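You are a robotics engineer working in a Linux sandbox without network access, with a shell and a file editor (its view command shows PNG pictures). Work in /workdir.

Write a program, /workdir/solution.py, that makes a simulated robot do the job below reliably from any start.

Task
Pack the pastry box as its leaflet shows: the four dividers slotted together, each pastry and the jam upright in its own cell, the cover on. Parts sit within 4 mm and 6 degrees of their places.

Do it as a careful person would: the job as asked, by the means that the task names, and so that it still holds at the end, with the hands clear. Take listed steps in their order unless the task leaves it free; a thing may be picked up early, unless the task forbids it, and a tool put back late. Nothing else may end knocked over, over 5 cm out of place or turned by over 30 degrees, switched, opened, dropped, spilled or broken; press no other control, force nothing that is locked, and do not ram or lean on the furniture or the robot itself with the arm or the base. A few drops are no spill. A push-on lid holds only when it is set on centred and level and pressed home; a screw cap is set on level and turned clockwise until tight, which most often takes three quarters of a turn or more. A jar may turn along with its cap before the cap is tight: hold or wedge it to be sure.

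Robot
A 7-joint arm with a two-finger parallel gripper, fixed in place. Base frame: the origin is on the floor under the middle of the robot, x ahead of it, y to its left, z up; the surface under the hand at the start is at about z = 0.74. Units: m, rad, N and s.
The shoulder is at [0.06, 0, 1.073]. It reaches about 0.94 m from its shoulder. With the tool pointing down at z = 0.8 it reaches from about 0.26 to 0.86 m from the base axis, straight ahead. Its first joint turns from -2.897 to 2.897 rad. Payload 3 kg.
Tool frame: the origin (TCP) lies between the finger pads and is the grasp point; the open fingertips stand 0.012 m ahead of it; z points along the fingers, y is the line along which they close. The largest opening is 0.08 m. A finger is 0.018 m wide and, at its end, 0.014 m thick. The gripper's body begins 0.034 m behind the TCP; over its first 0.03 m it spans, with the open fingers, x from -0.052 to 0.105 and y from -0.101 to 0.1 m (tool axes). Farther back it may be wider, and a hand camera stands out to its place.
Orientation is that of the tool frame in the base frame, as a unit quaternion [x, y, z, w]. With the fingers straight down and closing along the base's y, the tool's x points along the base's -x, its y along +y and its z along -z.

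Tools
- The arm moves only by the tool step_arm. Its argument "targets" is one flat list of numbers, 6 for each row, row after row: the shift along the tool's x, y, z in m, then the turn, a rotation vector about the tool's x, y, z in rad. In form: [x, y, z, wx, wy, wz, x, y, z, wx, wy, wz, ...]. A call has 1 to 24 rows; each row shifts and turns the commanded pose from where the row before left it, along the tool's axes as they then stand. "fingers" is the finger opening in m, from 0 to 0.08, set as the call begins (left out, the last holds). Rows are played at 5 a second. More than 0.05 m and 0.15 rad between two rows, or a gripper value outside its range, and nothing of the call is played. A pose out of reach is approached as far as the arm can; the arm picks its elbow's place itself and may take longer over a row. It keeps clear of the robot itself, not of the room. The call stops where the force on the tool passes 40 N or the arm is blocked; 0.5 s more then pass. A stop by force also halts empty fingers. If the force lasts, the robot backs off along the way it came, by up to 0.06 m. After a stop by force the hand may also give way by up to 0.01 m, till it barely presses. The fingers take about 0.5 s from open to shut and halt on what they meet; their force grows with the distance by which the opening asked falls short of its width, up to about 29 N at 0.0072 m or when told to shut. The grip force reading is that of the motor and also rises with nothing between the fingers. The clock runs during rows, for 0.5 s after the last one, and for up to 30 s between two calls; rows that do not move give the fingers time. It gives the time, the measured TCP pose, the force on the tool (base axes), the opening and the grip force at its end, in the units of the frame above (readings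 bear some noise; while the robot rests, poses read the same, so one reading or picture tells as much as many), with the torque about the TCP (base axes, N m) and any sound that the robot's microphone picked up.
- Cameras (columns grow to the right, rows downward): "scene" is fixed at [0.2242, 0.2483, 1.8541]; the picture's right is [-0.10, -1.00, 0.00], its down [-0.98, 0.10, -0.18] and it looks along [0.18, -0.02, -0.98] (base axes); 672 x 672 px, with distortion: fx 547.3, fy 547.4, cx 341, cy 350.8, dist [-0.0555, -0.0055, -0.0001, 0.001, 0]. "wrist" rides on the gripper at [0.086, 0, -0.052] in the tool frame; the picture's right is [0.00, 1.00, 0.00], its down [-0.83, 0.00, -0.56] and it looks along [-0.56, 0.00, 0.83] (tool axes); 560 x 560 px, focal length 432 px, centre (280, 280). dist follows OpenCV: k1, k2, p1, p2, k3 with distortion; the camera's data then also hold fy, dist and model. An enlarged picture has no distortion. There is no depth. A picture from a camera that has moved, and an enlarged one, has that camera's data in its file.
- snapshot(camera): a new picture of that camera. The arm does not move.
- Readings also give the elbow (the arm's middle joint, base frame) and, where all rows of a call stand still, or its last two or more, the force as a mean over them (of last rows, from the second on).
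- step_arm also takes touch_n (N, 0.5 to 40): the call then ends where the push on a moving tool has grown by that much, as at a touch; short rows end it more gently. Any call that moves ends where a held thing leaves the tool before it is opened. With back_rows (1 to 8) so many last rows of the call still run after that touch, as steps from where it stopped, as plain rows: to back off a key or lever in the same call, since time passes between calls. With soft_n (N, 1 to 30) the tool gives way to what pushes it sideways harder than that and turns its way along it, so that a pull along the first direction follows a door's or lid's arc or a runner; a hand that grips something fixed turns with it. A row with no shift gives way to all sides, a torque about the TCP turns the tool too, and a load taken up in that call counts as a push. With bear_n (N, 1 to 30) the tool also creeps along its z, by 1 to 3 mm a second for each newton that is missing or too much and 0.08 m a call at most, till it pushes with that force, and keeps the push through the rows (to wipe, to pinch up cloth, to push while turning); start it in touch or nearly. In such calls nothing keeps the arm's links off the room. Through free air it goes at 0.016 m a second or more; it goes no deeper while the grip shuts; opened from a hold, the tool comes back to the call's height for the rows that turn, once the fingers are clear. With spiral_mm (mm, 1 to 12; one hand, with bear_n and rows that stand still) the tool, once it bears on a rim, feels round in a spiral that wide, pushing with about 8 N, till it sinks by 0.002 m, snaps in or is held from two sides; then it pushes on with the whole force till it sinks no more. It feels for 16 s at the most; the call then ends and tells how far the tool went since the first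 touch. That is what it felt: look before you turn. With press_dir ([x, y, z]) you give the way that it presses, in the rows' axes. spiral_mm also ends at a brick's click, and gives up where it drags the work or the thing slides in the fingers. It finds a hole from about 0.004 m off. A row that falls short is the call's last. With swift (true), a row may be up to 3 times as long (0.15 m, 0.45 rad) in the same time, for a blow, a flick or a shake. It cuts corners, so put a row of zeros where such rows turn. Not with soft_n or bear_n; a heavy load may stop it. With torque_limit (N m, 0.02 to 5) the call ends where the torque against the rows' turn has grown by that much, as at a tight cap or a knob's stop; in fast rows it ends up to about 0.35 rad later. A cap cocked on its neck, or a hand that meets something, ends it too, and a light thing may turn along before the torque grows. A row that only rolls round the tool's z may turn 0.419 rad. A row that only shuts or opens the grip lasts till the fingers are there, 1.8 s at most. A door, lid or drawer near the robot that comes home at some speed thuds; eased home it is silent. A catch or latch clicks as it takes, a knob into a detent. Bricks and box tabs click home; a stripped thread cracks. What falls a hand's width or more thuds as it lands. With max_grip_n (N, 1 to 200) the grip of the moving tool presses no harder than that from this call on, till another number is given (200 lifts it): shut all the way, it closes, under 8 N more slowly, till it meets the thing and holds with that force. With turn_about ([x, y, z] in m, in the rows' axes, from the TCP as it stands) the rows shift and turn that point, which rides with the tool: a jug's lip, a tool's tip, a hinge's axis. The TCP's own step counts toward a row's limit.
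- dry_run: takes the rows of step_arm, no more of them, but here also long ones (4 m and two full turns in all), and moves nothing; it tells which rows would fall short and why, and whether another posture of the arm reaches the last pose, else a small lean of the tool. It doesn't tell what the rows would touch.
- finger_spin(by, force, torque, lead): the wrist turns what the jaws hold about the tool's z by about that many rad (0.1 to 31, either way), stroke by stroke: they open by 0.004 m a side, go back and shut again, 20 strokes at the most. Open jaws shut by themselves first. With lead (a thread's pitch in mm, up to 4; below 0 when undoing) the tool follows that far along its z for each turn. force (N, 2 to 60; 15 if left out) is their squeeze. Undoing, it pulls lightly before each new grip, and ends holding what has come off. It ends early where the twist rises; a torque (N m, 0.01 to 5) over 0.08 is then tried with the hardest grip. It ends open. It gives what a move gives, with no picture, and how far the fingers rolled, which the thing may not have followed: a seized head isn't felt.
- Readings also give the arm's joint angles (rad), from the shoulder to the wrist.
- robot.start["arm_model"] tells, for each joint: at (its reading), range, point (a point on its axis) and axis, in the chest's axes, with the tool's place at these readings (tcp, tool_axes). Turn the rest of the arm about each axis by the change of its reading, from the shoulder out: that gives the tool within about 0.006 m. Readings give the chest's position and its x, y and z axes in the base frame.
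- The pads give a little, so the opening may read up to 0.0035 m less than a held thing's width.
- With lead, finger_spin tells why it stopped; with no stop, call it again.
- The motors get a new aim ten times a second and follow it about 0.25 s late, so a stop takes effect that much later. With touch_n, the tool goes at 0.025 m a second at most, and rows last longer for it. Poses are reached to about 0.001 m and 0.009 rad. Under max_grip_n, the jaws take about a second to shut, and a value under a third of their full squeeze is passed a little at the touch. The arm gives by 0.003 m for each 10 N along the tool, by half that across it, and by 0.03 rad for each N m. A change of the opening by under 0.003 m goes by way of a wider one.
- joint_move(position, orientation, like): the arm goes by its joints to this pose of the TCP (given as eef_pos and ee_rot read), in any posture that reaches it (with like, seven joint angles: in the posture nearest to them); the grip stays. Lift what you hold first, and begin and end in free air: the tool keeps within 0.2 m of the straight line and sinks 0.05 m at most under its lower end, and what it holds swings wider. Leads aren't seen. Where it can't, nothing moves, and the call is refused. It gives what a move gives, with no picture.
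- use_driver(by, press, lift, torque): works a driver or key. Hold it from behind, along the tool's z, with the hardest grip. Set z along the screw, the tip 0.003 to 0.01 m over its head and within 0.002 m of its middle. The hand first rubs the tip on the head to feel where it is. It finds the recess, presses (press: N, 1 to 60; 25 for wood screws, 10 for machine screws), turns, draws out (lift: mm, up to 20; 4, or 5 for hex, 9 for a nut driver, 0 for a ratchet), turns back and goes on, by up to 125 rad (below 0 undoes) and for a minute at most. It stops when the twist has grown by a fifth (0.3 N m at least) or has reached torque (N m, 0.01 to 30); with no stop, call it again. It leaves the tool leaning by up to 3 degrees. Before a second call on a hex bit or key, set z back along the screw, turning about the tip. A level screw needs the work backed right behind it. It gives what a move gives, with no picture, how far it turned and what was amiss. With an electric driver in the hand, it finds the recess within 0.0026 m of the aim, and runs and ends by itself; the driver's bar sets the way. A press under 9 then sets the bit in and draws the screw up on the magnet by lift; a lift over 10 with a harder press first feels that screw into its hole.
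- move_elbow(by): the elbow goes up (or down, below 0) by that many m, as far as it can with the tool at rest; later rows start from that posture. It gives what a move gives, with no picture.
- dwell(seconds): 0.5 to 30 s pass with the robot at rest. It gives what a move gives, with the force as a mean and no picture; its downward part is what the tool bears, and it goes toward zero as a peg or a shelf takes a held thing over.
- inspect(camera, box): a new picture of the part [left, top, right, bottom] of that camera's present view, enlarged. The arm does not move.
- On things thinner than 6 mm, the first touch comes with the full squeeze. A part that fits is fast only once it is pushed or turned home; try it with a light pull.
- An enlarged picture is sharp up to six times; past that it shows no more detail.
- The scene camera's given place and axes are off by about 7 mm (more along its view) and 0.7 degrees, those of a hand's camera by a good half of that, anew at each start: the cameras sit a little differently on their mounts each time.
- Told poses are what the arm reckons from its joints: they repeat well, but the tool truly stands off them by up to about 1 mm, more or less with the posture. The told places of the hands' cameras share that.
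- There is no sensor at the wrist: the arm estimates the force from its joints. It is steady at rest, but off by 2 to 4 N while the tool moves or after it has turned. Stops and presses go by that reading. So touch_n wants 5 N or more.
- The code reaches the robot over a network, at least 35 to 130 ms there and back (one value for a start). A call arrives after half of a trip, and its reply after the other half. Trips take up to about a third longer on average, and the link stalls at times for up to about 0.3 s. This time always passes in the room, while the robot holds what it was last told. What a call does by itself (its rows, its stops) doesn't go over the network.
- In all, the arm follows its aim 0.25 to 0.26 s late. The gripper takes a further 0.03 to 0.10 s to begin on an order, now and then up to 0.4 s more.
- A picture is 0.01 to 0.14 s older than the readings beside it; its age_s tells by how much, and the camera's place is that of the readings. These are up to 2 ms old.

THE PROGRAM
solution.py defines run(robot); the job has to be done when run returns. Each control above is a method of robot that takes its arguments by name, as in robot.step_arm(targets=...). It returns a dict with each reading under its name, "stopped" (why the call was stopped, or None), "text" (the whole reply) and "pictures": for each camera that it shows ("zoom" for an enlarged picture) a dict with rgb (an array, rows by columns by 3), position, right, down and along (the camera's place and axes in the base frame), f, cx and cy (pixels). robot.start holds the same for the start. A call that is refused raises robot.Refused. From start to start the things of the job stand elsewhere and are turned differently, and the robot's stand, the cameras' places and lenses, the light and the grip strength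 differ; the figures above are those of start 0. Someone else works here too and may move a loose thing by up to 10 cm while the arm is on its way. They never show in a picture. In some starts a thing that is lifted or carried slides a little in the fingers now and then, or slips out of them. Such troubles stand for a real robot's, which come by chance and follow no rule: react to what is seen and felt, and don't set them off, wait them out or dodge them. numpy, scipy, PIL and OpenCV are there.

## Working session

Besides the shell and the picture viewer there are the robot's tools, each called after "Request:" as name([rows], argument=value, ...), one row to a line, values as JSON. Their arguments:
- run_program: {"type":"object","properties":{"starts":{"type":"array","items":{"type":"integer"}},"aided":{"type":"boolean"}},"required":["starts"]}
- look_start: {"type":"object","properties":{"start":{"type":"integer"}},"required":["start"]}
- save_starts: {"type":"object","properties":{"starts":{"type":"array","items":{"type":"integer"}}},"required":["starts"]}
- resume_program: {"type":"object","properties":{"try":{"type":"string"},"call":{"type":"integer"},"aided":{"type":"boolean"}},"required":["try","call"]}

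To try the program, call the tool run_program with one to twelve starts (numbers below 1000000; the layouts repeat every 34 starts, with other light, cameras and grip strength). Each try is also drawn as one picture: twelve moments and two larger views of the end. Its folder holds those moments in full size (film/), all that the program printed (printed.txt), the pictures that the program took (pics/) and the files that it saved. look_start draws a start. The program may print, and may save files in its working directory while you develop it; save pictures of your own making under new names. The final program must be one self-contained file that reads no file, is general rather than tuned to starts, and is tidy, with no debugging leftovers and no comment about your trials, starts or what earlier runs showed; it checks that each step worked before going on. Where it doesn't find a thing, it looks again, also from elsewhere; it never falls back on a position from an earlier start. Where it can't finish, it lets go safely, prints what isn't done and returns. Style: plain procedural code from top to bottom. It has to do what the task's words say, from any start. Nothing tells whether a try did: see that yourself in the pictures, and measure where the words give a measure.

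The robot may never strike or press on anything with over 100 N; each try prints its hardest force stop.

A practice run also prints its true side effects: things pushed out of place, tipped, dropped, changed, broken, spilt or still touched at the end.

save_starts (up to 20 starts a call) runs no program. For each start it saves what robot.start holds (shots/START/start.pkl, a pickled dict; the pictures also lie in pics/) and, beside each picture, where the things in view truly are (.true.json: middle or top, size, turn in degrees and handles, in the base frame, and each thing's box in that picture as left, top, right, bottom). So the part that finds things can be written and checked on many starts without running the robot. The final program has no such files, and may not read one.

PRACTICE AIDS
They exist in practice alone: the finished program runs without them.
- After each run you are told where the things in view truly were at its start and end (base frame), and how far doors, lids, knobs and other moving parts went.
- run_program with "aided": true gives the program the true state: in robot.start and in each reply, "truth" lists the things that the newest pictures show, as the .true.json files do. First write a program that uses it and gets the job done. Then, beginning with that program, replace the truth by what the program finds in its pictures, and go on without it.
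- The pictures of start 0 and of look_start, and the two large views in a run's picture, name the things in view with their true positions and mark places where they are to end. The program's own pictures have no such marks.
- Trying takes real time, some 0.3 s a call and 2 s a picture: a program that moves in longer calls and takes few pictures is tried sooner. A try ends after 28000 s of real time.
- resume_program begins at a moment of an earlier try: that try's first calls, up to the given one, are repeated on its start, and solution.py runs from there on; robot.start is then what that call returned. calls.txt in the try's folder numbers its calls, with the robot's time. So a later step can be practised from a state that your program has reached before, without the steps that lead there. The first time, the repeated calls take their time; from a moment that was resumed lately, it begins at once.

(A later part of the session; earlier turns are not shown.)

```bash
cd /workdir && cat src/p5_room.py src/p6_plans.py
```

```text
# ---------------------------------------------------------------- room for the hand, and reach

SHOULDER = np.array([0.06, 0, 1.073])
HAND = np.array([(0, 0, -67, 33, 106, 35), (-26, 0, -68, 31, 34, 38),
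                 (66, 0, -68, 43, 36, 38), (0, 0, -180, 62, 62, 80)]) * MM
SPINS = (-1.97, 3.54)


def downward(heading):
    """The tool's axes with the fingers down and the camera looking toward this heading."""
    return np.c_[-level(heading), level(heading + np.pi / 2), -Z]


def separation(a, blocks_a, b, blocks_b):
    """A lower bound on the distance between two sets of blocks; below zero they overlap."""
    own, other = a[:3, :3].T, b[:3, :3].T
    axes = unit(np.vstack([own, other, np.cross(own[:, None], other).reshape(9, 3) + 1e-9])).T
    between = (apply(a, blocks_a[:, :3]) @ axes)[:, None] - apply(b, blocks_b[:, :3]) @ axes
    extent = (blocks_a[:, 3:] @ np.abs(own @ axes))[:, None] + blocks_b[:, 3:] @ np.abs(other @ axes)
    return (np.abs(between) - extent).max(2).min()


def room_of(job, frame, blocks, without=()):
    """How far these blocks stay from the known things."""
    room = 0.1
    for thing in job.things:
        shape = MODELS[thing.kind]
        if spread(frame, thing.pose) < 1.5 * shape.size + 0.25 and thing not in without:
            room = min(room, separation(frame, blocks, thing.pose, shape.blocks))
    return room


def wrist_of(tool):
    """Where the forearm ends, from the shoulder, and the direction to there from the tool's axis."""
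    ahead = tool[:3, 2]
    joint = tool[:3, 3] - 0.207 * ahead - SHOULDER
    inward = -unit(joint * (1, 1, 0))
    inward = unit(inward - (inward @ ahead) * ahead)
    return joint + 0.088 * inward, inward


def room_for_hand(job, tool, gap, without=()):
    wrist = np.r_[apply(inverse(tool), SHOULDER + wrist_of(tool)[0]), 0.045, 0.045, 0.045]
    blocks = np.vstack([HAND, finger_blocks(gap), wrist])
    return min(corners(tool, blocks)[:, 2].min() - job.table, room_of(job, tool, blocks, without))


def posture(tool):
    """A tool pose as bearing, radius and height about the shoulder, spin of the wrist, and lean."""
    arm = tool[:3, 3] - SHOULDER
    lean = swing(-Z, tool[:3, 2])
    heading = bearing(-(lean.T @ tool[:3, 0]))
    spin = wrap(heading - bearing(arm) - np.mean(SPINS)) + np.mean(SPINS)
    return np.r_[bearing(arm), np.hypot(*arm[:2]), tool[2, 3], spin, turn(-bearing(arm) * Z) @ turn_of(lean)]


def tool_at(stance):
    side, radius, height, spin = stance[:4]
    return pose(SHOULDER * (1, 1, 0) + radius * level(side) + height * Z,
                turn(turn(side * Z) @ stance[4:]) @ downward(side + spin))


def strain(tool):
    """Zero well within the arm's reach, one at its limit, more beyond it."""
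    ahead, (wrist, inward) = tool[:3, 2], wrist_of(tool)
    span = np.linalg.norm(wrist)
    elbow = np.arccos(np.clip((0.393 ** 2 + span ** 2 - 0.327 ** 2) / (2 * 0.393 * span), -1, 1))
    forearm = turn(elbow * unit(np.cross(Z, wrist))) @ unit(wrist)
    bend = np.arctan2(-forearm @ inward, forearm @ ahead)
    spin = np.arctan2(np.cross(tool[:3, 0], inward) @ ahead, tool[:3, 0] @ inward)
    spin = abs(wrap(spin - np.mean(SPINS))) - np.ptp(SPINS) / 2
    return max(0, 1 + (span - 0.712) / 0.03, 1 + (0.27 - span) / 0.03, 1 + spin / 0.2, 1 - bend / 0.3)
# ---------------------------------------------------------------- choosing grips

# For each kind: directions across which it can be held (degrees), its width there, the height
# that the fingertips come down to, and how much worse that hold is than the best. From ROUGH on,
# the thing may shift as the fingers close, so that such a hold serves only to set it aside.
ALL_ROUND = range(0, 180, 15)
ROUGH = 2
HOLDS = {"long divider": [([90], 3, -5, 0), ([90], 3, -1, 0.6)],
         "short divider": [([90], 3, -5, 0), ([90], 3, -1, 0.6)],
         "cover": [([90], 5, 55, 0), ([90], 5, 62, 0.5)],
         "croissant": [([90], 37, 16, 0), ([90], 37, 10, 0), ([70, 110], 39, 14.5, 2), ([60, 120], 41, 14, 2.2),
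                       ([60, 120, 45, 135], 44, 7, 2.4), ([30, 150], 50, 5, 3), ([15, 165, 0], 55, 4.5, 3.4)],
         "chocolate roll": [([0], 47, 20, 0), ([0], 47, 13, 0), ([90], 38, 17, 0), ([90], 38, 10, 0),
                            ([70, 110], 46, 10, 2), ([25, 45, 135, 155], 51, 15, 2.2)],
         "swirl": [(ALL_ROUND, 41, 21, 0), (ALL_ROUND, 41, 13, 0), (ALL_ROUND, 41, 6, 0.2)],
         "brioche": [(ALL_ROUND, 18, 27.3, 0), (ALL_ROUND, 41, 10, 0.3), (ALL_ROUND, 41, 5, 0.3)],
         "jam": [(ALL_ROUND, 40, 22, 0), (ALL_ROUND, 40, 32, 0.5), (ALL_ROUND, 40, 12, 0.3)]}

# Where a pastry that has fallen over can be held: directions, its width there, the height above its foot.
GIRTHS = {"croissant": [([90, 65, 115], 38, 12)],
          "chocolate roll": [([0], 47, 13), ([90], 38, 12), ([45, 135], 51, 13)],
          "swirl": [(ALL_ROUND, 41, 15)],
          "brioche": [(ALL_ROUND, 41, 13), (ALL_ROUND, 18, 31)],
          "jam": [(ALL_ROUND, 40, 20)]}
PITCHES = (0, 12, -12, 24, -24, 34, -32, 42, 48)
TILTS = np.radians([0, 15, 30, 60, 90, 110])


@functools.cache
def upright_grips(kind):
    """The tool's pose in the thing's frame as the fingers close, and once it is held, since a
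    divider then lies flat to the pads."""
    grips, slides = [], [0]
    if kind in DIVIDERS:
        slides = [0, 10, -10] + [s * u for u in range(22, int(MODELS[kind].size / MM) - 8, 10) for s in (-1, 1)]
    rolls = [0, 7, -7, 14, -14, 21, -21, 27, -27] if MODELS[kind].period and kind != "cover" else [0]
    for directions, width, tips, worse in HOLDS[kind]:
        for across, flip, slide, pitch, roll in itertools.product(directions, (-90, 90), slides, PITCHES, rolls):
            tools = [pose(np.array([slide, 0, tips + 5]) * MM, downward(np.radians(across + flip))
                          @ turn(np.radians(lean) * X) @ turn(np.radians(pitch) * Y)) @ pose(-7 * MM * Z)
                     for lean in (roll, 0)]
            grips.append(SimpleNamespace(
                pose=tools[0], held=tools[kind in DIVIDERS], width=width * MM,
                true=kind in DIVIDERS or (roll == 0 and worse < ROUGH),
                cost=worse + abs(slide) / 70 + abs(pitch) / (40 if pitch > 0 else 25) + abs(roll) / 12))
    return grips


def flat_grips(thing):
    """Pinches of a flat divider by its edges, with the fingertips just above what it lies on."""
    grips = []
    for slide, flip, roll in itertools.product(range(-42, 43, 14), (0, np.pi), (0, 3, -3)):
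        tools = [inverse(thing.pose) @ pose(apply(thing.pose, slide * MM * X) + (0.5 + 0.4 * abs(lean)) * MM * Z,
                                            downward(bearing(thing.pose[:3, 0]) + flip) @ turn(np.radians(lean) * X))
                 @ pose(-12 * MM * Z) for lean in (roll, 0)]
        grips.append(SimpleNamespace(pose=tools[0], held=tools[1], width=20 * MM, true=False,
                                     cost=abs(slide) / 70 + abs(roll) / 3))
    return grips


def tumbled_grips(thing):
    """Grips round the girth of a pastry that has fallen over; the best come at it from its own top."""
    grips = []
    for directions, width, height in GIRTHS[thing.kind]:
        for across, flip, pitch, depth, aside in itertools.product(directions, (-1, 1), PITCHES, (8, 2, -3), (0, 7, -7)):
            line = flip * thing.pose[:3, :3] @ level(np.radians(across))
            axes = swing(level(bearing(line)), line) @ downward(bearing(line) - np.pi / 2) @ turn(np.radians(pitch) * Y)
            tool = pose(height * MM * Z, thing.pose[:3, :3].T @ axes) @ pose(np.array([aside, 0, depth - 12]) * MM)
            if abs(line[2]) < 0.5:
                grips.append(SimpleNamespace(
                    pose=tool, held=tool, width=width * MM, true=False,
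                    cost=2 * np.arccos(np.clip(-tool[2, 2], -1, 1)) + 3 * abs(line[2]) + abs(pitch) / 60
                    + (8 - depth) ** 2 / 60 + abs(aside) / 14))
    return grips


def grips_of(thing):
    """The ways to hold a thing as it lies, best first."""
    if is_flat(thing):
        grips = flat_grips(thing)
    elif thing.kind in PASTRIES and not is_upright(thing):
        grips = tumbled_grips(thing)
    else:
        grips = upright_grips(thing.kind)
    return sorted(grips, key=lambda grip: grip.cost)


def tightness(room):
    """What it costs to work with so little room."""
    return np.inf if room < 0.7 * MM else max(0, 1 - room / (5 * MM)) ** 2 * 2


def is_spoilt(thing, grip):
    """Whether a grip much like this has failed on the thing where it lies now."""
    return any(far < 5 * MM and angle < 0.3 for far, angle in (apart(thing.pose @ grip.pose, tool) for tool in thing.spoilt))


def taking(job, thing, grip, without=()):
    """How to come at the thing for this grip, or None."""
    tool = thing.pose @ grip.pose
    cost = strain(tool)
    if cost > 1:
        return None
    without, best = (thing, *without), None
    for play, narrow in ((16 * MM, 0), (11 * MM, 0.3), (7 * MM, 0.8)):
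        gap = grip.width + play * (0.7 if thing.kind in DIVIDERS else 1)
        room = room_for_hand(job, tool, gap, without)
        if room < 0.7 * MM:
            continue
        above, back = (min(room_for_hand(job, shifted(tool, d * way), gap, without)
                           for d in (0.012, 0.025, 0.045, 0.07)) for way in (Z, -tool[:3, 2]))
        total = cost + narrow + tightness(min(room, above))
        if best is None or total < best.cost:
            best = SimpleNamespace(gap=gap, way=-tool[:3, 2] if back > min(room, above) - MM else Z, cost=total)
        if room > 5 * MM:
            break
    return best if best and best.cost < np.inf else None


def like_poses(kind, goal, grip):
    """The poses at the goal that look alike."""
    if kind == "cover" or goal[2, 2] < 0.99:
        turns = [0]
    elif MODELS[kind].period:
        turns = np.arange(0, 6.28, MODELS[kind].period)
    else:
        turns = np.arange(4) * np.pi / 2 - bearing(grip.held[:3, 1])
    return [goal @ pose(axes=turn(angle * Z)) for angle in turns]


def laying(job, thing, grip, goal, without=()):
    """Where the tool lets go of the thing so that it ends at the goal, or None."""
    gap, without, best = grip.width + 8 * MM, (thing, *without), None
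    for end in like_poses(thing.kind, goal, grip):
        tool = end @ grip.held
        cost = strain(tool)
        if cost > 1:
            continue
        cost += 0.3 * apart(tool, job.tool)[1] if job.held else 0
        drop, most = 0, 10 * MM if thing.kind in PASTRIES else 0
        least = 1.9 * MM if most else 0.9 * MM
        while drop <= most and (room := room_for_hand(job, shifted(tool, drop * Z), gap, without)) < least:
            drop += 1.1 * least - room
        if drop > most:
            continue
        above = min(room_for_hand(job, shifted(tool, (drop + d) * Z), gap, without) for d in (0.008, 0.025, 0.05))
        cost += drop / (5 * MM) + tightness(above if most else min(above, room))
        if cost < (best.cost if best else np.inf):
            best = SimpleNamespace(end=end, tool=shifted(tool, drop * Z), gap=gap, drop=drop, cost=cost)
    return best


def best_plan(job, things, goal, limit=np.inf):
    """The best way to bring one of the things to the goal in a single move, or None."""
    best = None
    for thing in things:
        for grip in grips_of(thing):
            if grip.cost > limit:
                break
            take = grip.true and not is_spoilt(thing, grip) and taking(job, thing, grip)
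            lay = take and grip.cost + take.cost < limit and laying(job, thing, grip, goal)
            if lay and grip.cost + take.cost + lay.cost < limit:
                limit = grip.cost + take.cost + lay.cost
                best = SimpleNamespace(thing=thing, grip=grip, take=take, spot=None, cost=limit)
    return best


def takings(job, thing, without=()):
    """The few best ways to take a thing, whatever comes after."""
    plans = []
    for grip in grips_of(thing):
        take = None if is_spoilt(thing, grip) else taking(job, thing, grip, without)
        if take:
            plans.append(SimpleNamespace(thing=thing, grip=grip, take=take, cost=grip.cost + take.cost))
        if len(plans) > 30:
            break
    return sorted(plans, key=lambda plan: plan.cost)[:4]


def free_spots(job, thing):
    """Places on the counter, among the known things and well within reach, with the most room first."""
    hull = cv2.convexHull(np.float32([other.pose[:2, 3] for other in job.things]))
    pad, spots = np.array([(0, 0, 20, 22, 22, 20)]) * MM, []
    for side, radius in itertools.product(job.side + np.arange(-1.2, 1.2, 0.05), np.arange(0.38, 0.75, 0.03)):
        spot = SHOULDER * (1, 1, 0) + radius * level(side)
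        if cv2.pointPolygonTest(hull, tuple(spot[:2]), True) > -0.01:
            spot = pose(spot + ground(job, spot) * Z)
            room = room_of(job, spot, pad, [thing])
            if room > 8 * MM and spot[2, 3] < job.table + 1.5 * MM:
                spots.append((0.1 * spread(spot, thing.pose) - min(room, MODELS[thing.kind].size + 0.015), spot))
    return [spot for _, spot in sorted(spots, key=lambda spot: spot[0])[:12]]


def tipped(kind, grip, tilt):
    """A thing's pose on level ground, tipped by so much toward where this grip would have the tool upright."""
    hinge = grip.held[:3, 1]
    axes = turn(tilt * hinge * (-1 if np.cross(grip.held[:3, 2], -Z) @ hinge < 0 else 1))
    if not tilt:
        return MODELS[kind].rests[0]
    points = np.vstack([points for points, _ in MODELS[kind].lumps])
    return pose(np.r_[-(axes @ WAIST)[:2], -(points @ axes[2]).min()], axes)


def parking(job, thing, grip, goal, tilt=0):
    """A free place where the thing can be laid from this grip, and from where it can go to the goal."""
    start, spoilt, rest, found = thing.pose, thing.spoilt, tipped(thing.kind, grip, tilt), None
    for spot, angle in itertools.product(free_spots(job, thing), np.arange(0, 6.28, np.pi / 6)):
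        end = spot @ pose(axes=turn((bearing(start[:3, 0]) + angle) * Z)) @ rest
        thing.pose, thing.spoilt = end, []
        lay = room_of(job, end, MODELS[thing.kind].blocks, [thing]) > 8 * MM and laying(job, thing, grip, end)
        if lay and lay.cost < 2 + tilt and (goal is None or tilt or best_plan(job, [thing], goal, limit=2.5)):
            found = end
            break
    thing.pose, thing.spoilt = start, spoilt
    return found


def leaning_spot(job, thing, grip):
    """Where a flat divider is let go so that it leans on the ends of the rack's rails, top edge up."""
    rack, up = known(job, "rack"), np.sign(thing.pose[2, 1]) * Z
    for side in (-1, 1) if rack else ():
        end = rack.pose @ pose(np.array([0, side * 64.3, 10.5]) * MM, np.c_[np.cross(up, -side * Y), up, -side * Y])
        tool = pose(end[:3, 3] + 8 * MM * Z, (end @ grip.held)[:3, :3])
        if (room_of(job, shifted(end, -9 * MM * Z), MODELS[thing.kind].blocks, [thing, rack]) > 4 * MM
                and room_for_hand(job, tool, 36 * MM, [thing]) > 0 and laying(job, thing, grip, end)):
            return end
    return None


def setting_aside(job, thing, goal):
    """A plan that sets the thing down elsewhere, as upright as can be, or None."""
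    plans = takings(job, thing)
    for tilt, plan in itertools.product([0] if is_upright(thing) or is_flat(thing) else TILTS, plans):
        if is_flat(thing):
            plan.spot = leaning_spot(job, thing, plan.grip)
        else:
            plan.spot = parking(job, thing, plan.grip, goal, tilt)
        if plan.spot is not None:
            return plan
    return None


def side_step(job, things, goal, movable):
    """A plan that sets one of the things down where it can be gripped better, or clears a neighbour away."""
    for thing in things:
        if plan := setting_aside(job, thing, goal):
            return plan
    for thing in things:
        for other in sorted(movable, key=lambda other: spread(other.pose, thing.pose)):
            if other is not thing and spread(other.pose, thing.pose) < 0.12 and takings(job, thing, [other]):
                if plan := setting_aside(job, other, None):
                    return plan
    return None
```

```bash
cd /workdir && cat src/p7_motion.py src/p8_scene.py
```

```text
# ---------------------------------------------------------------- moving and looking

WIDE = 0.08
CARRY = 0.055


def measured(job):
    return pose(job.reading["eef_pos"], Rotation.from_quat(job.reading["ee_rot"]).as_matrix())


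def move(job, path, rest=3, **options):
    """Leads the tool straight from pose to pose; tells whether it got to the last without a stop."""
    rows, at = [], job.tool
    for goal in path:
        far, angle = apart(at, goal)
        for left in range(int(max(far / 0.04, angle / 0.13)) + 1, 0, -1):
            before, at = at, between(at, goal, 1 / left)
            step = inverse(before) @ at
            rows.append(np.r_[step[:3, 3], turn_of(step[:3, :3])])
    rows += [np.zeros(6)] * rest
    for first in range(0, len(rows), 24):
        job.reading = job.robot.step_arm(targets=np.ravel(rows[first:first + 24]).tolist(), **options)
        if job.reading["stopped"]:
            break
    far, angle = apart(at, measured(job))
    arrived = not job.reading["stopped"] and far < 3 * MM and angle < 0.03
    job.tool = between(at, measured(job), 0.5 if arrived else 1)
    if job.held:
        job.held.pose = measured(job) @ job.hold
        if job.reading["stopped"] and job.reading["finger_force"] < 2:
            job.reading = job.robot.step_arm(targets=[0.0] * 36)
        if job.reading["finger_gap"] < 0.45 * job.gap:
            lose(job, job.held)
            job.held = None
    return arrived


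def set_fingers(job, gap, force=200):
    """Opens or shuts the fingers and waits until they have come to rest."""
    job.gap = min(gap, WIDE)
    move(job, [], 3, fingers=float(job.gap), max_grip_n=force)
    for _ in range(4):
        before = job.reading["finger_gap"]
        if abs(before - job.gap) < MM or job.held:
            break
        move(job, [], 1)
        if abs(job.reading["finger_gap"] - before) < 0.4 * MM:
            break
    job.gap = job.reading["finger_gap"]


def room_on_way(job, tool):
    """How far the hand and its load stay from the known things and from any low unknown one."""
    room, lowest = room_for_hand(job, tool, job.gap, [job.held]), corners(tool, finger_blocks(job.gap))[:, 2].min()
    if job.held:
        load = tool @ job.hold, MODELS[job.held.kind].blocks
        room, lowest = min(room, room_of(job, *load, [job.held])), min(lowest, corners(*load)[:, 2].min())
    return min(room, lowest - job.table - 0.04) if strain(tool) < 1.4 else -1


def route(job, goal):
    """The way to a pose: round about the shoulder, and higher or farther in where that is needed."""
    start, end = posture(job.tool), posture(goal)
    enough = min(0.02, room_on_way(job, job.tool), room_on_way(job, goal)) - 3 * MM
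    best, most = None, -np.inf
    for rise, radius in ((0, 1), (0, 0.6), (0, 0.5), (0.02, 1), (0.04, 0.7), (0.04, 0.55), (0.04, 0.45),
                         (0.09, 0.6), (0.15, 0.45), (0.3, 0.45)):
        stances = [start, start.copy(), end.copy(), end]
        for via in stances[1:3]:
            via[4:] *= 1 if via[1] < radius else 0.5
            via[1:3] = min(via[1], radius), max(start[2], end[2]) + rise
        path = []
        for a, b in zip(stances, stances[1:]):
            count = int(np.linalg.norm((b - a) * (a[1], 1, 1, 0.3, 0.3, 0.3, 0.3)) / 0.033 + 0.97)
            path += [tool_at(a + (b - a) * (i + 1) / count) for i in range(count)]
        path = path[:-1] + [goal]
        room = min(room_on_way(job, tool) for tool in path)
        if room > most:
            best, most = path, room
        if room >= enough:
            break
    return best


def mend_posture(job):
    """Brings the elbow back above the arm where it has wandered to the side."""
    if abs(job.reading["joint angles"][2]) > 0.45:
        side, _, _, spin = posture(job.tool)[:4]
        try:
            if room_on_way(job, job.tool) > 0.07:
                job.robot.joint_move(position=job.reading["eef_pos"], orientation=job.reading["ee_rot"],
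                                     like=[float(side), 0, 0, 2.2, 0, 0.8, float(-spin)])
            else:
                job.robot.move_elbow(by=0.3)
        except job.robot.Refused:
            pass
        move(job, [])


def travel(job, goal):
    """Goes to a pose through free air; tells whether it got there, with its load if it had one."""
    load = job.held
    for _ in range(2):
        arrived = move(job, route(job, goal))
        if job.held is not load:
            return False
        if not arrived and apart(job.tool, goal)[0] > 3 * MM:
            side, radius, height, spin = posture(job.tool)[:4]
            move(job, route(job, tool_at(np.r_[side, np.clip(radius, 0.45, 0.6), max(height, job.table + 0.2), spin, 0, 0, 0])))
        mend_posture(job)
        if apart(job.tool, goal)[0] < 3 * MM and apart(job.tool, goal)[1] < 0.05:
            return job.held is load
    return False


def look(job):
    picture = job.robot.snapshot(camera="wrist")["pictures"]["wrist"]
    return new_view(picture, job.reading["eef_pos"], job.reading["finger_gap"])


def viewpoint(target, spin, pitch, distance):
    """The tool pose from which the camera has this point in the middle of its picture."""
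    axes = downward(bearing(target - SHOULDER) + spin) @ turn(pitch * Y)
    return pose(target - axes @ (distance * MOUNT[:3, 2] + MOUNT[:3, 3]), axes)


def can_look(job, tool, target):
    camera = (tool @ MOUNT)[:3, 3]
    return (strain(tool) < 0.8 and room_on_way(job, tool) > 0.025
            and not any(behind(thing.pose, MODELS[thing.kind].blocks, target[None], camera)[0]
                        for thing in job.things if thing.kind == "leaflet"))


def overlook(job, place, distance=0.3, count=1, spin=None):
    """Views of a place on the counter from above, each from another side."""
    target, views = np.r_[place[:2], job.table + 0.02], []
    for _ in range(count):
        wish = posture(job.tool)[3] if spin is None or views else spin
        options = []
        for turned, pitch, extra in itertools.product(np.arange(-1.6, 3.3, 0.4), (0.6, 0.35, 0.1), (0, 0.08)):
            tool = viewpoint(target, turned, pitch, distance + extra)
            again = max([0] + [np.pi - apart(tool, view.tool)[1] for view in views])
            options.append((0.4 * abs(turned - wish) + 2 * abs(pitch - 0.4) + 10 * extra + 1.2 * again, tool))
        tool = next((tool for _, tool in sorted(options, key=lambda option: option[0])
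                     if can_look(job, tool, target)), None)
        if tool is not None and travel(job, tool):
            views.append(look(job))
    return views
# ---------------------------------------------------------------- keeping track of the things

def survey_counter(job, width=1.0):
    """Views of the counter from high above; each survey looks from other places than the last."""
    shift, radius, distance = ((0, 0.62, 0.52), (0.25, 0.55, 0.45), (0.1, 0.7, 0.45))[job.surveys % 3]
    job.surveys += 1
    sides = job.side + np.arange(-width - shift, width + 0.3, 0.5)
    set_fingers(job, WIDE)
    views = []
    for side in sides[::-1] if posture(job.tool)[0] > job.side else sides:
        spot = SHOULDER * (1, 1, 0) + radius * level(side) + job.table * Z
        if abs(side) < 2.3 and travel(job, viewpoint(spot, 3.1, 0.65, distance)):
            views.append(look(job))
    return views


def look_round_box(job, box):
    """Views of the box from all sides and at several slants."""
    views, target = [], box.pose[:3, 3] + 0.01 * Z
    for spin, pitch, distance in ((3, 0, 0.3), (3, 0.45, 0.26), (2.2, 0.1, 0.21), (1.5, 0.3, 0.32),
                                  (0.3, -0.1, 0.3), (0, 0.5, 0.26), (-0.6, 0.1, 0.21), (-1.3, 0, 0.3)):
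        tool = viewpoint(target, spin, pitch, distance)
        if can_look(job, tool, target) and travel(job, tool):
            views.append(look(job))
    return views


def get_bearings(job):
    """Finds the box, calibrates the camera on it, and then finds all the other things."""
    move(job, [shifted(job.tool, (job.table + 0.4 - job.tool[2, 3]) * Z)])
    for width in (1.0, 1.0, 1.5, 2.0):
        views = survey_counter(job, width)
        middle = SHOULDER + 0.5 / width * level(job.side)
        job.things, job.neutral = [], np.median([view.usual[1] for view in views])
        discover(job, views, middle, 0.7 * width ** 0.5, ("leaflet", "box", "cover"))
        box = known(job, "box")
        if box is None or (missing(job, "leaflet") and width < 2):
            continue
        close = look_round_box(job, box)
        job.things = [box]
        if calibrate(job, box, close + views) >= 5:
            job.doubt = MM
            read_heading(job, box, close)
            discover(job, views, middle, 0.7 * width ** 0.5, LARGE + PASTRIES)
            return
        job.mount, job.table = MOUNT, TABLE
    job.things = []
    raise RuntimeError("the box was not found")


def contents(job):
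    """The things that are in or on the box."""
    box = known(job, "box")
    return [thing for thing in job.things if box and thing is not box and thing is not job.held
            and np.all(np.abs(apply(inverse(box.pose), thing.pose[:3, 3])[:2]) < INSIDE)]


def lose(job, thing):
    """Notes that a thing is no longer where it was; the box takes along what it holds."""
    if thing.kind == "box":
        job.riders = contents(job)
        job.things = [other for other in job.things if other not in job.riders]
    job.things.remove(thing)
    job.lost.append(thing)


def refit(job, thing, views, reach=4 * MM):
    """Fits a known thing anew. True if it is seen there, False if it is gone, None if that can't be told."""
    before, riders = thing.pose, contents(job) if thing.kind == "box" else []
    fit(job, thing, views, reach)
    if thing.match < 0.5 or thing.seen < 0.08:
        thing.pose = before
        return False if thing.seen > 0.5 and thing.match < 0.4 else None
    for rider in riders:
        rider.pose = thing.pose @ inverse(before) @ rider.pose
    return True


def refresh(job, views, around, reach=0.2):
    """Fits the loose things near a place anew, and loses those that are gone."""
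    loose = [thing for thing in job.things
             if thing is not job.held and thing.kind != "leaflet" and thing not in contents(job)]
    for thing in sorted(loose, key=lambda thing: -MODELS[thing.kind].size):
        if spread(thing.pose, around) < reach + MODELS[thing.kind].size and refit(job, thing, views) is False:
            lose(job, thing)


def check_contents(job, views):
    """Fits the pastries in the box anew, and loses those that are not where they were laid."""
    for thing in contents(job):
        if thing.kind in PASTRIES and refit(job, thing, views, 6 * MM) is False:
            lose(job, thing)


def take_stock(job, views, middle, reach, kinds):
    """Adds what the views show of the missing things, the box first."""
    if missing(job, "box"):
        discover(job, views, middle, reach, ["box"])
        box, old = known(job, "box"), next(thing for thing in job.lost if thing.kind == "box")
        if box is None:
            return
        if box.pose[:3, 0] @ old.pose[:3, 0] < 0:
            box.pose = turned_round(box.pose)
        for rider in job.riders:
            rider.pose = box.pose @ inverse(old.pose) @ rider.pose
        job.things += job.riders
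    discover(job, views, middle, reach, list(kinds) + [thing.kind for thing in job.lost])
    job.lost = [thing for thing in job.lost if missing(job, thing.kind)]


def search_at(job, place, kinds):
    """Looks for the missing things of these kinds around a place."""
    views, rack = overlook(job, place, 0.34, 2), known(job, "rack")
    refresh(job, views, pose(place))
    check_contents(job, views)
    if set(kinds) & set(DIVIDERS) and rack and spread(rack.pose, pose(place)) < 0.08:
        job.things.remove(rack)
        discover(job, views, place, 0.2, ["rack"])
        job.things += [rack] * missing(job, "rack")
    take_stock(job, views, place, 0.25, kinds)


def find_missing(job, kind):
    """Looks where things were last seen, then at the rack or in the box, then all over the counter."""
    def wanted():
        return [other for other in ("box", kind) if missing(job, other)] + [thing.kind for thing in job.lost]

    if not job.held:
        set_fingers(job, WIDE)
    for thing in list(job.lost):
        if missing(job, thing.kind):
            search_at(job, thing.pose[:3, 3], [thing.kind])
    if kind in DIVIDERS and missing(job, kind) and known(job, "rack"):
        search_at(job, known(job, "rack").pose[:3, 3], DIVIDERS)
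    if wanted() and not job.held:
        if job.lost and known(job, "box"):
            search_at(job, known(job, "box").pose[:3, 3], wanted())
        if wanted():
            take_stock(job, survey_counter(job), SHOULDER + 0.5 * level(job.side), 0.7, wanted())
    job.things += [thing for thing in job.lost if thing.kind in ("pan", "rack")]
    job.lost = [thing for thing in job.lost if missing(job, thing.kind)]
```

```bash
cd /workdir && cat src/p9_job.py; cat dev/hook.py; cat dev/sum.py
```

```text
# ---------------------------------------------------------------- taking and laying

HOVER = 0.07
GENTLE = 6
IN_PADS = np.eye(6)[[0, 2, 4]]


def holding(job):
    """The grip that the fingers really have on their load."""
    return SimpleNamespace(held=inverse(job.hold), width=job.gap)


def in_pads(kind, hold):
    """Where a thing sits in the tool's frame once the pads have closed on it."""
    if kind in PASTRIES:
        return hold
    face = np.eye(3)[np.argmax(np.abs(hold[1, :3]))]
    normal = hold[:3, :3] @ face
    return pose(axes=swing(normal, np.sign(normal[1]) * Y)) @ hold @ pose(-(normal @ hold[:3, 3]) * face)


def raised(job, tool):
    """The pose straight above this one in which the hand carries its load."""
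    parts = corners(tool @ job.hold, MODELS[job.held.kind].blocks), corners(tool, HAND)
    return shifted(tool, (job.table + CARRY - np.vstack(parts)[:, 2].min()) * Z)


def feel_down(job, tool):
    """Goes to a pose until something is touched; a stop that was for no touch does not come twice."""
    for _ in range(2):
        move(job, [tool], touch_n=GENTLE)
        if apart(job.tool, tool)[0] < 3 * MM:
            return True
    return False


def approach(job, plan, views):
    """Comes to hover over the planned grip, looking at the thing until its place is sure."""
    thing, grip, take = plan.thing, plan.grip, plan.take
    for _ in range(3):
        aim = thing.pose
        if not travel(job, shifted(aim @ grip.pose, HOVER * take.way)):
            return None
        views = views + [look(job)]
        there = refit(job, thing, views[-1:], 6 * MM)
        if there is False or (there is None and not refit(job, thing, views, 6 * MM)):
            lose(job, thing)
            return None
        if thing.kind in DIVIDERS:
            refit(job, thing, views, 2 * MM)
        for other in job.things:
            if other.kind in ("pan", "cover") and other is not thing and spread(other.pose, aim) < 0.25:
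                refit(job, other, views, 2 * MM)
        take = taking(job, thing, grip)
        far, angle = apart(aim, thing.pose)
        if take is None or (far < 3 * MM and angle < 0.1):
            break
    return take


def take_hold(job, thing, width, true):
    """Shuts the fingers on the thing and lifts it; tells whether they hold it."""
    set_fingers(job, 0, GENTLE if thing.kind in PASTRIES else 2 * GENTLE if is_flat(thing) else 200)
    less, more = (2, 1) if thing.kind not in PASTRIES else (5, 5) if true else (12, 8)
    if not width - less * MM < job.gap < width + more * MM:
        return False
    job.gripped, planned = look(job), thing.pose
    if thing.kind in PASTRIES:
        refit(job, thing, [job.gripped], (6 if true else 12) * MM)
        if true and apart(planned, thing.pose)[1] < 0.1:
            thing.pose = pose(thing.pose[:3, 3], between(planned, thing.pose, 0.5)[:3, :3])
    job.held, job.hold = thing, in_pads(thing.kind, inverse(measured(job)) @ thing.pose)
    move(job, [raised(job, job.tool)], 1)
    return True


def pick_up(job, plan, views):
    """Takes the thing as planned; tells whether the fingers hold it."""
    thing, grip = plan.thing, plan.grip
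    take = approach(job, plan, views)
    if take is None:
        return False
    if is_upright(thing) and thing not in contents(job):
        thing.origin = thing.pose
    tool = thing.pose @ grip.pose
    move(job, [shifted(tool, HOVER * take.way)], 0, fingers=float(take.gap))
    set_fingers(job, take.gap)
    if feel_down(job, tool):
        if is_flat(thing):
            move(job, [shifted(tool, -3.5 * MM * Z)])
        if take_hold(job, thing, grip.width, grip.true):
            return job.held is not None
        set_fingers(job, take.gap)
    thing.spoilt.append(tool)
    move(job, [shifted(job.tool, HOVER * take.way)])
    return False


def has_slid(job, view):
    """Whether the load's picture has moved since the fingers closed on it."""
    load = open_pixels(job, view, []) > open_pixels(job, view, [job.held])
    details = []
    for maps in (job.gripped.maps, view.maps):
        steep = np.minimum(np.abs(cv2.Sobel(cv2.GaussianBlur(maps, (0, 0), 1.2), cv2.CV_32F, 0, 1)).sum(2), 0.6)
        details.append(steep - cv2.GaussianBlur(steep, (0, 0), 5))
    alike = [np.corrcoef(details[0][load], np.roll(details[1], rows, 0)[load])[0, 1] for rows in range(-30, 31)]
    return abs(np.argmax(alike) - 30) > 1 or max(alike) < 0.25


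def check_hold(job, view):
    """Sees whether the load has slid between the pads, and notes where it sits now."""
    thing, tool = job.held, measured(job)
    before = thing.pose
    still = fit(job, thing, [view], 0, FREE[:0]).match
    if thing.seen > 0.1 and has_slid(job, view):
        fit(job, thing, [view], 8 * MM, IN_PADS @ np.kron(np.eye(2), tool[:3, :3].T), tool[:3, 3])
        if thing.match > max(0.5, still + 0.1):
            job.hold, job.gripped = inverse(tool) @ thing.pose, view
        else:
            thing.pose = before


def check_box(job, view):
    """Fits the box anew, or finds it again; tells whether this view was enough."""
    box = known(job, "box")
    if refit(job, box, [view], 5 * MM):
        return True
    if not refit(job, box, overlook(job, box.pose[:3, 3])):
        lose(job, box)
        find_missing(job, "box")
    return False


def hover_over(job, aim):
    """Carries the load to above its goal and lines it up there; gives the way to lay it, or None."""
    thing, lay = job.held, None
    for _ in range(5):
        goal = aim() if job.held else None
        last, lay = lay, goal is not None and laying(job, thing, holding(job), goal)
        if not lay:
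            break
        if last and apart(last.tool, lay.tool)[0] < 3 * MM and apart(last.tool, lay.tool)[1] < 0.05:
            return lay
        if not travel(job, raised(job, lay.tool)):
            break
        view, box = look(job), known(job, "box")
        check_hold(job, view)
        if box and thing.kind != "cover" and spread(box.pose, lay.end) < 0.1 and not check_box(job, view):
            lay = None
    return None


def lower(job, lay):
    """Lowers the load onto its seat, feeling about for slots; tells whether it got there."""
    soft, box = job.held.kind in PASTRIES, known(job, "box")
    slack = 15 * MM if soft and not (box and spread(box.pose, lay.end) < 0.1) else 6 * MM
    move(job, [shifted(lay.tool, (job.tool[2, 3] - lay.tool[2, 3]) * Z)], 1)
    for along, across in [(0, 0)] if soft else [(0, 0), (1, 0), (-1, 0), (0, 1), (0, -1), (2, 0), (-2, 0)]:
        tool = shifted(lay.tool, lay.end[:3, :3] @ (along, across, 0) * 1.2 * MM)
        if along or across:
            move(job, [shifted(job.tool, 5 * MM * Z), shifted(tool, (job.tool[2, 3] + 5 * MM - tool[2, 3]) * Z)], 1)
        move(job, [shifted(tool, (0 if soft else -1.5 * MM) * Z)], touch_n=GENTLE)
        short = job.tool[2, 3] - tool[2, 3]
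        if job.held and short < slack:
            if not soft:
                move(job, [shifted(job.tool, -short * Z)], 1)
            return job.held is not None
        if job.held is None or short > 32 * MM:
            break
    move(job, [shifted(job.tool, 0.04 * Z)])
    return False


def let_go(job, gap):
    """Opens the fingers and rises clear of what they held."""
    thing, job.held = job.held, None
    set_fingers(job, gap)
    move(job, [shifted(job.tool, HOVER * Z)])
    return thing


def check_laid(job, thing):
    """Sees where a thing has come to rest, and loses it if it does not stand as it was laid."""
    for close in (True, False) if thing.kind in PASTRIES else (False,):
        if not close:
            set_fingers(job, WIDE)
        views = [look(job)] if close else overlook(job, thing.pose[:3, 3], 0.28)
        if thing in contents(job) and thing.kind != "cover":
            refit(job, known(job, "box"), views, 3 * MM)
        if refit(job, thing, views, 7 * MM) and thing.match > (0.62 if thing.kind in PASTRIES else 0.5):
            return
    lose(job, thing)


def lay_down(job, aim):
    """Brings the load to its goal and sees where it has come to rest; tells whether it let go there."""
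    for _ in range(3):
        lay = hover_over(job, aim)
        if lay is None:
            break
        if lower(job, lay):
            thing = let_go(job, lay.gap)
            thing.pose = pose(np.r_[thing.pose[:2, 3], lay.end[2, 3]],
                              swing(thing.pose[:3, :3] @ lay.end[2, :3], Z) @ thing.pose[:3, :3])
            check_laid(job, thing)
            return True
    return False


def stand_up(job, spot):
    """Drops a flat divider against the rack's rails, tips it upright between the fingers and lifts it."""
    thing, lay = job.held, hover_over(job, lambda: spot)
    if lay is None:
        return
    feel_down(job, lay.tool)
    if job.held is None:
        return
    job.held = None
    set_fingers(job, 26 * MM)
    foot = np.r_[spot[:2, 3], job.table] + 0.8 * MM * spot[:3, 2]
    thing.pose = pose(foot + 10 * MM * Z, swing(spot[:3, 2], Z) @ spot[:3, :3])
    low, deep, high = (pose(foot + (12 + tips) * MM * Z, lay.tool[:3, :3]) for tips in (1.5, 5, 14))
    move(job, [shifted(job.tool, 5 * MM * Z), high], fingers=36 * MM)
    feel_down(job, deep)
    move(job, [low])
    set_fingers(job, 0, GENTLE)
    set_fingers(job, 0)
    move(job, [high])
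    move(job, [deep], touch_n=GENTLE)
    set_fingers(job, 7 * MM)
    if not (feel_down(job, deep) and take_hold(job, thing, 3 * MM, True)):
        let_go(job, 26 * MM)
        lose(job, thing)


def set_down_here(job):
    """Lowers the load until it touches something, and lets go of it."""
    lowest = corners(job.held.pose, MODELS[job.held.kind].blocks)[:, 2].min()
    move(job, [shifted(job.tool, (job.table - lowest) * Z)], touch_n=GENTLE)
    if job.held:
        lose(job, let_go(job, job.gap + 8 * MM))


def put_away(job):
    """Sets the load down on a free place, or back where it came from."""
    thing = job.held
    if thing.kind not in PASTRIES and thing.origin is not None:
        lay_down(job, lambda: thing.origin)
    for tilt in TILTS if thing.kind in PASTRIES else [0]:
        if job.held and (spot := parking(job, thing, holding(job), None, tilt)) is not None:
            lay_down(job, lambda: spot)
    if job.held:
        set_down_here(job)


# ---------------------------------------------------------------- the job

def places_in_box():
    """What goes where in the box's frame, in the leaflet's order."""
    places = [("long divider", pose((0, s * CELL[1] / 2, FLOOR + 10 * MM))) for s in (1, -1)]
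    places += [("short divider", pose((s * CELL[0] / 2, 0, FLOOR + 10 * MM), turn(np.pi / 2 * Z))) for s in (-1, 1)]
    for row, kinds in enumerate(ROWS):
        places += [(kind, pose(CELL * (column - 1, 1 - row, 0) + FLOOR * Z)) for column, kind in enumerate(kinds)]
    return [SimpleNamespace(kind=kind, pose=where, tries=0, mends=0)
            for kind, where in places + [("cover", pose(2 * MM * Z))]]


def goal_of(job, place):
    return known(job, "box").pose @ place.pose if known(job, "box") else None


def occupant(job, place):
    """The thing of the right kind that stands in or close to this place, if there is one."""
    return next((thing for thing in contents(job) if thing.kind == place.kind and is_upright(thing)
                 and apart(thing.pose, goal_of(job, place))[0] < 15 * MM), None)


def misfit(job, place):
    """How far a place's occupant is off, as a share of the 4 mm and 6 degrees that are allowed."""
    thing = occupant(job, place)
    if thing is None:
        return np.inf
    local, period = inverse(goal_of(job, place)) @ thing.pose, MODELS[thing.kind].period
    twist = abs(wrap(bearing(local[:3, 0]), period)) if period else 0
    angle = np.hypot(twist, np.arccos(np.clip(local[2, 2], -1, 1)))
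    return max(np.linalg.norm(local[:3, 3]) / (4 * MM), angle / np.radians(6))


def next_place(job):
    """The first place that is empty or worth mending; the more mends have failed, the more is let pass."""
    return next((place for place in job.places if misfit(job, place) > (0.75, 1, 1, 1, 99)[min(place.mends, 4)]), None)


def next_move(job, place):
    """A plan toward filling a place. What has fallen into the box comes first."""
    packed, there = [occupant(job, other) for other in job.places], occupant(job, place)
    loose = [thing for thing in job.things if thing.kind in PASTRIES + DIVIDERS and thing not in packed]
    strays = [thing for thing in loose if thing in contents(job)]
    own = [there] if there else [thing for thing in job.things if thing.kind == place.kind and thing not in packed]
    if strays:
        own = [thing for thing in own if thing in strays]
        loose += [thing for thing in packed if thing and thing.kind in PASTRIES]
    return (best_plan(job, own, goal_of(job, place))
            or side_step(job, own or strays, goal_of(job, place) if own else None, loose))


def fill(job, place):
    """One move toward filling a place in the box."""
    place.mends += occupant(job, place) is not None
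    plan, lost = next_move(job, place), len(job.lost)
    if plan is None:
        for thing in job.things:
            thing.spoilt = []
        return
    set_fingers(job, WIDE)
    views = overlook(job, plan.thing.pose[:3, 3], spin=posture(plan.thing.pose @ plan.grip.pose)[3])
    refresh(job, views, plan.thing.pose)
    if is_flat(plan.thing):
        read_slots(job, plan.thing, views)
    plan = next_move(job, place) if len(job.lost) == lost else None
    if plan is None:
        return
    thing, spot, tumbled = plan.thing, plan.spot, not is_upright(plan.thing)
    if pick_up(job, plan, views) and is_flat(thing):
        stand_up(job, spot)
        spot, tumbled = None, False
    if job.held:
        lay_down(job, lambda: goal_of(job, place) if spot is None else spot)
        if job.held:
            put_away(job)
        if tumbled and thing in job.things:
            lose(job, thing)


def look_over_box(job):
    """Makes sure of the box and of all the pastries in it before they are covered."""
    box = known(job, "box")
    set_fingers(job, WIDE)
    views = overlook(job, box.pose[:3, 3], 0.3, 2)
    if refit(job, box, views, 5 * MM):
        check_contents(job, views)
    else:
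        lose(job, box)


def run(robot):
    scene = robot.start["pictures"]["scene"]
    aim = scene["position"] + np.array(scene["along"]) * (TABLE - scene["position"][2]) / scene["along"][2]
    job = SimpleNamespace(robot=robot, reading=robot.start, gap=robot.start["finger_gap"],
                          held=None, hold=None, gripped=None, things=[], lost=[], riders=[], places=places_in_box(),
                          side=bearing(aim - SHOULDER), surveys=0, mount=MOUNT, doubt=4 * MM, table=TABLE, neutral=0.0)
    job.tool = measured(job)
    try:
        get_bearings(job)
        while place := next_place(job):
            place.tries += 1
            if place.tries > 12:
                raise RuntimeError(f"the {place.kind} did not get into its place")
            if job.lost or missing(job, place.kind):
                find_missing(job, place.kind)
            if place.kind == "cover" and known(job, "box") and not occupant(job, place):
                look_over_box(job)
            if known(job, "box") and next_place(job) is place:
                fill(job, place)
    except (RuntimeError, ValueError, robot.Refused) as trouble:
        print("Stopped:", trouble)
        if job.held:
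            set_down_here(job)
    undone = [place.kind for place in job.places if misfit(job, place) > 1]
    print("Not in place: " + ", ".join(undone) if undone else "The box is packed.")


# ======== debug hook (development only) ========
import pickle, time, traceback, os
_NAMES={'pastry box':'box','box cover':'cover','pastry pan':'pan','leaflet':'leaflet','long divider':'long divider','short divider':'short divider','mini chocolate roll':'chocolate roll','mini cinnamon swirl':'swirl','mini croissant':'croissant','mini brioche':'brioche','mini jam pot':'jam'}
_D=SimpleNamespace(log=[],out=None,truth=[],job=None,t=0,n=0,depth=0,t0=time.time(),prev=[],fresh=None)
def _say(*a):
    _D.out.write('%3d %4.0f '%(_D.n,_D.t)+'  '*_D.depth+' '.join(str(x) for x in a)+'\n'); _D.out.flush()
def _r(v,k=1): return '['+' '.join('%.*f'%(k,x) for x in np.ravel(v))+']'
def _centre(t):
    h={'box':12.3,'cover':39,'pan':12.5,'chocolate roll':15.5,'swirl':15,'croissant':16,'brioche':19.5,'jam':21}.get(t.kind,0)
    return apply(t.pose,h*MM*Z) if t.kind!='leaflet' else t.pose[:3,3]+unit(t.pose[:3,1]*(1,1,0))*.0965
def _err(t):
    T=[u for u in _D.truth or [] if _NAMES.get(u['name'])==t.kind]
    if not T: return ''
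    c=_centre(t); u=min(T,key=lambda u:np.linalg.norm(c-u['centre'])); per=MODELS[t.kind].period
    if t.kind in('box','cover'): per=2*np.pi
    e=(c-u['centre'])*1000
    if t.kind=='leaflet': e[2]=0
    return 'err'+_r(e,0)+(' %.0fdeg'%np.degrees(wrap(bearing(t.pose[:3,0])-np.radians(u['yaw']),per)) if per else '')+(' tilt%d'%u['tilt'] if u['tilt']%180 else '')
def _th(t): return '%s@%s m%.2f s%.2f %s'%(t.kind[:5],_r(t.pose[:3,3]*1000,0),t.match,t.seen,_err(t))
class _Proxy:
    def __init__(s,robot):
        s._r=robot; s.start=robot.start; s.Refused=robot.Refused; _D.log.append(('start',{},s._slim(robot.start)))
    def _slim(s,r):
        r=dict(r); r['pictures']={k:dict(p,rgb=cv2.imencode('.png',p['rgb'])[1]) for k,p in r.get('pictures',{}).items()}; return r
    def __getattr__(s,name):
        def call(**k):
            r=getattr(s._r,name)(**k); _D.n+=1; _D.t=r.get('t',_D.t); _D.log.append((name,k,s._slim(r)))
            if r.get('stopped'): _say('STOP',r['stopped'][:70],_r(r.get('eef_pos',[]),4),_r(r.get('wrist_force',[])),r.get('finger_gap'))
            if 'out of reach' in r.get('text','') and name!='move_elbow': _say('OUT',[l[:150] for l in r['text'].split('\n') if 'out of reach' in l],r['joint angles'])
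            snd=[l for l in r.get('text','').split('\n') if 'sound' in l or 'heard' in l or 'thud' in l]
            if snd: _say('SOUND',snd)
            if r.get('truth'):
                _D.truth=r['truth']
                for u in r['truth']:
                    if u['name'] not in _NAMES: continue
                    same=[p for p in _D.prev if p['name']==u['name']]
                    p=min(same,key=lambda p:np.linalg.norm(np.array(p['centre'])-u['centre']),default=None)
                    d=np.linalg.norm(np.array(p['centre'])-u['centre']) if p else 9
                    if d>.0025:
                        if len(same)>=COUNTS[_NAMES[u['name']]]+(u['name']=='leaflet'):
                            h=_D.job.held if _D.job else None
                            if not(h and h.kind==_NAMES[u['name']]) and (d>.0045 and _D.fresh!=_NAMES[u['name']] or u['name']=='pastry box'): _say('TRUE',u['name'],'now',u['centre'],u['yaw'],u['tilt'],'nearest old %.0f mm'%(d*1000))
                        _D.prev.append(u)
            return r
        return call
def _wrap(name,before=None,after=None,nest=True):
    f=globals()[name]
    def g(*a,**k):
        if a and hasattr(a[0],'things'): _D.job=a[0]
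        if before: _say(name,before(*a,**k))
        t=time.time(); _D.depth+=nest
        try: r=f(*a,**k)
        finally: _D.depth-=nest
        if after: _say('=',name,after(r,*a,**k),'(%.0fs)'%(time.time()-t) if time.time()-t>4 else '')
        return r
    globals()[name]=g
def _plan(p):
    g=p.grip.pose; tip=apply(g,7*MM*Z); st=posture(p.thing.pose@g)
    return '%s u%.0f tip%.0f across%.0f lean%.0f spin%.1f r%.2f cost%.1f gap%.0f %s%s'%(_th(p.thing),tip[0]/MM,tip[2]/MM-5,np.degrees(bearing(g[:3,1]))%180,np.degrees(np.linalg.norm(st[4:])),st[3],st[1],p.cost,p.take.gap/MM,'' if is_upright(p.thing) else 'TUMBLED%.0f '%np.degrees(np.arccos(p.thing.pose[2,2])),'' if p.spot is None else 'PARK'+_r(p.spot[:2,3],3)+' t%.0f'%np.degrees(np.arccos(min(1,p.spot[2,2]))))
def _admit(job,guesses,least,f=admit):
    old=list(job.things); f(job,guesses,least)
    for t in job.things:
        if not any(t is o for o in old): _say('found',_th(t),'' if is_upright(t) or t.kind=='leaflet' else 'TUMBLED%.0f'%np.degrees(np.arccos(t.pose[2,2])))
admit=_admit
def _refit(job,thing,views,reach=4*MM,f=refit):
    b=thing.pose; r=f(job,thing,views,reach)
    import inspect as _i
    who=_i.stack()[1].function
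    if who!='refresh' or r is False or apart(b,thing.pose)[0]>2*MM: _say('refit',who,r,_th(thing),'moved %.1f %.1f'%(apart(b,thing.pose)[0]/MM,np.degrees(apart(b,thing.pose)[1])))
    return r
refit=_refit
def _check_hold(job,view,f=check_hold):
    h=job.hold; _D.slid=None; r=f(job,view); _say('hold','SLID' if _D.slid else '',_th(job.held),'gap %.1f'%(job.reading['finger_gap']/MM),'CHANGED %.1f %.1f'%(apart(h,job.hold)[0]/MM,np.degrees(apart(h,job.hold)[1])) if h is not job.hold else ''); return r
check_hold=_check_hold
def _route(job,goal,f=route):
    p=f(job,goal); room=min(room_on_way(job,t) for t in p)
    if room<0.004: _say('TIGHT route %.1f'%(room/MM))
    return p
route=_route
_wrap('calibrate',None,lambda r,job,box,views:'%d of %d table %.4f mount %s %s'%(r,len(views),job.table,_r((job.mount[:3,3]-MOUNT[:3,3])/MM),_th(box)))
_wrap('get_bearings',None,lambda r,job:'missing %s'%[k for k in COUNTS if missing(job,k)])
_wrap('fill',lambda job,p:'%d %s ---------- real %.0fs'%([q is p for q in job.places].index(True),p.kind,time.time()-_D.t0))
_wrap('find_missing',lambda job,k:'%s lost %s'%(k,[t.kind for t in job.lost]),lambda r,job,k:[k for k in COUNTS if missing(job,k)])
_wrap('pick_up',lambda job,p,v:_plan(p),lambda r,job,p,v:'%s gap %.1f'%(r,job.reading['finger_gap']/MM))
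_wrap('lower',None,lambda r,job,lay:'%s drop %.1f off %s F %s'%(r,lay.drop/MM,_r((measured(job)[:3,3]-lay.tool[:3,3])/MM),_r(job.reading['wrist_force'])),False)
def _mis(job,t):
    for p in job.places:
        if occupant(job,p) is t:
            l=inverse(goal_of(job,p))@t.pose
            return 'misfit %.2f off %s %.1f'%(misfit(job,p),_r(l[:3,3]/MM),np.degrees(wrap(bearing(l[:3,0]),MODELS[t.kind].period or 1e-9)))
    return 'aside'
def has_slid(job,view,f=has_slid):
    _D.slid=f(job,view); return _D.slid
_wrap('stand_up',None,lambda r,job,s:'%s gap %.1f %s'%(bool(job.held),job.reading['finger_gap']/MM,_th(job.held) if job.held else ''))
_wrap('set_down_here',lambda job:'')
_wrap('look_over_box',None,lambda r,job:' '.join('%.2f'%misfit(job,p) for p in job.places[:-1]))
_wrap('check_laid',None,lambda r,job,t:'%s %s'%(_th(t),_mis(job,t)))
_f=let_go
def let_go(job,gap):
    _D.fresh=job.held.kind; return _f(job,gap)
_f2=fill
def fill(job,i):
    _D.fresh=None; return _f2(job,i)
_wrap('lose',lambda job,t:_th(t))
_wrap('put_away',lambda job:'held')
_wrap('side_step',None,lambda r,*a:bool(r))
def _verdict(T):
    B=[u for u in T if u['name']=='pastry box']
    if not B: B=[u for u in _D.prev if u['name']=='pastry box'][-1:]
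    b=pose(np.r_[B[0]['centre'][:2],.74],turn(np.radians(B[0]['yaw'])*Z)); out=[]
    for p in places_in_box():
        g=b@p.pose; C=[u for u in (_D.last if p.kind!='cover' else T) if _NAMES.get(u['name'])==p.kind]
        g=(_D.lastbox if p.kind!='cover' else b)@p.pose
        if not C: out.append('%s?'%p.kind[:3]); continue
        u=min(C,key=lambda u:np.linalg.norm(u['centre'][:2]-g[:2,3])); per=MODELS[p.kind].period
        d=np.linalg.norm(u['centre'][:2]-g[:2,3])/MM; a=abs(np.degrees(wrap(np.radians(u['yaw'])-bearing(g[:3,0]),per))) if per else 0; tl=min(u['tilt'],180-u['tilt']) if p.kind in DIVIDERS else u['tilt']
        if d>2.6 or a>3.5 or tl>3: out.append('%s %.1fmm %.0fdeg t%d'%(p.kind[:3],d,a,tl))
    return out
def look_over_box(job,f=look_over_box):
    f(job); _D.last=_D.truth; B=[u for u in _D.truth if u['name']=='pastry box']
    if B: _D.lastbox=pose(np.r_[B[0]['centre'][:2],.74],turn(np.radians(B[0]['yaw'])*Z))
_run=run
def run(robot):
    _D.out=open('debug.txt','w')
    try: _run(_Proxy(robot))
    except Exception: _say(traceback.format_exc()); print(traceback.format_exc()[-600:])
    finally:
        try: _say('TRUTH',_verdict(_D.truth))
        except Exception as e: _say('TRUTH ?',e)
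        _say('END real %.0fs'%(time.time()-_D.t0))
        if type(robot).__name__!='Fake': pickle.dump(_D.log,open('calls.pkl','wb'))
import sys,glob,re,pickle,numpy as np
exec(open('/workdir/dev/lab.py').read())
W=int(os.environ.get('W',125)); N=int(os.environ.get('N',14))
def final(d):
    try: L=pickle.load(open(d+'/calls.pkl','rb'))
    except Exception: return ''
    return ''
for d in sorted(sum([glob.glob('/workdir/runs/%s*'%a) for a in sys.argv[1:]],[])):
    if not os.path.exists(d+'/debug.txt'): continue
    T=open(d+'/debug.txt').read().split('\n'); out=[]; fills=0
    for l in T:
        s=re.sub(r'\s+',' ',l).strip(); b=s.split(' ',2)[-1]
        if b.startswith('fill'): fills+=1; continue
        e=re.search(r'err\[(\S+) (\S+) (\S+)\]',b); big=e and max(abs(float(x)) for x in e.groups())>3
        m=re.search(r'misfit (\S+)',b)
        if (b.startswith(('TRUE','OUT','SOUND','TIGHT','lose','put_away','Trace','File','= side_step False','= stand_up','set_down','TRUTH')) or 'Error' in l or (b.startswith('STOP') and 'changed by as much' not in b) or 'CHANGED' in b or 'PARK' in b or 'TUMBLED' in b or 'SLID' in b
            or b.startswith(('= pick_up False','= lower False')) or (b.startswith('found') and big and not b.startswith(('found leaf','found pan'))) or (m and .7<float(m.group(1))<5) or (b.startswith('= check_laid') and big)
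            or (b.startswith('= get_bearings') and "['long divider', 'short divider']" not in b) or (b.startswith('= find_missing') and not b.startswith('= find_missing []'))):
            line=s.split(' ')[0]+' '+b[:W]
            if not out or out[-1].split(' ',1)[1]!=line.split(' ',1)[1]: out.append(line)
    print('==',os.path.basename(d),'fills',fills,T[-2][-16:],open(d+'/printed.txt').read().strip()[:60].replace('\n',' '))
    for l in out[:N]: print('  ',l)
    if len(out)>N: print('   ... %d more'%(len(out)-N))
```

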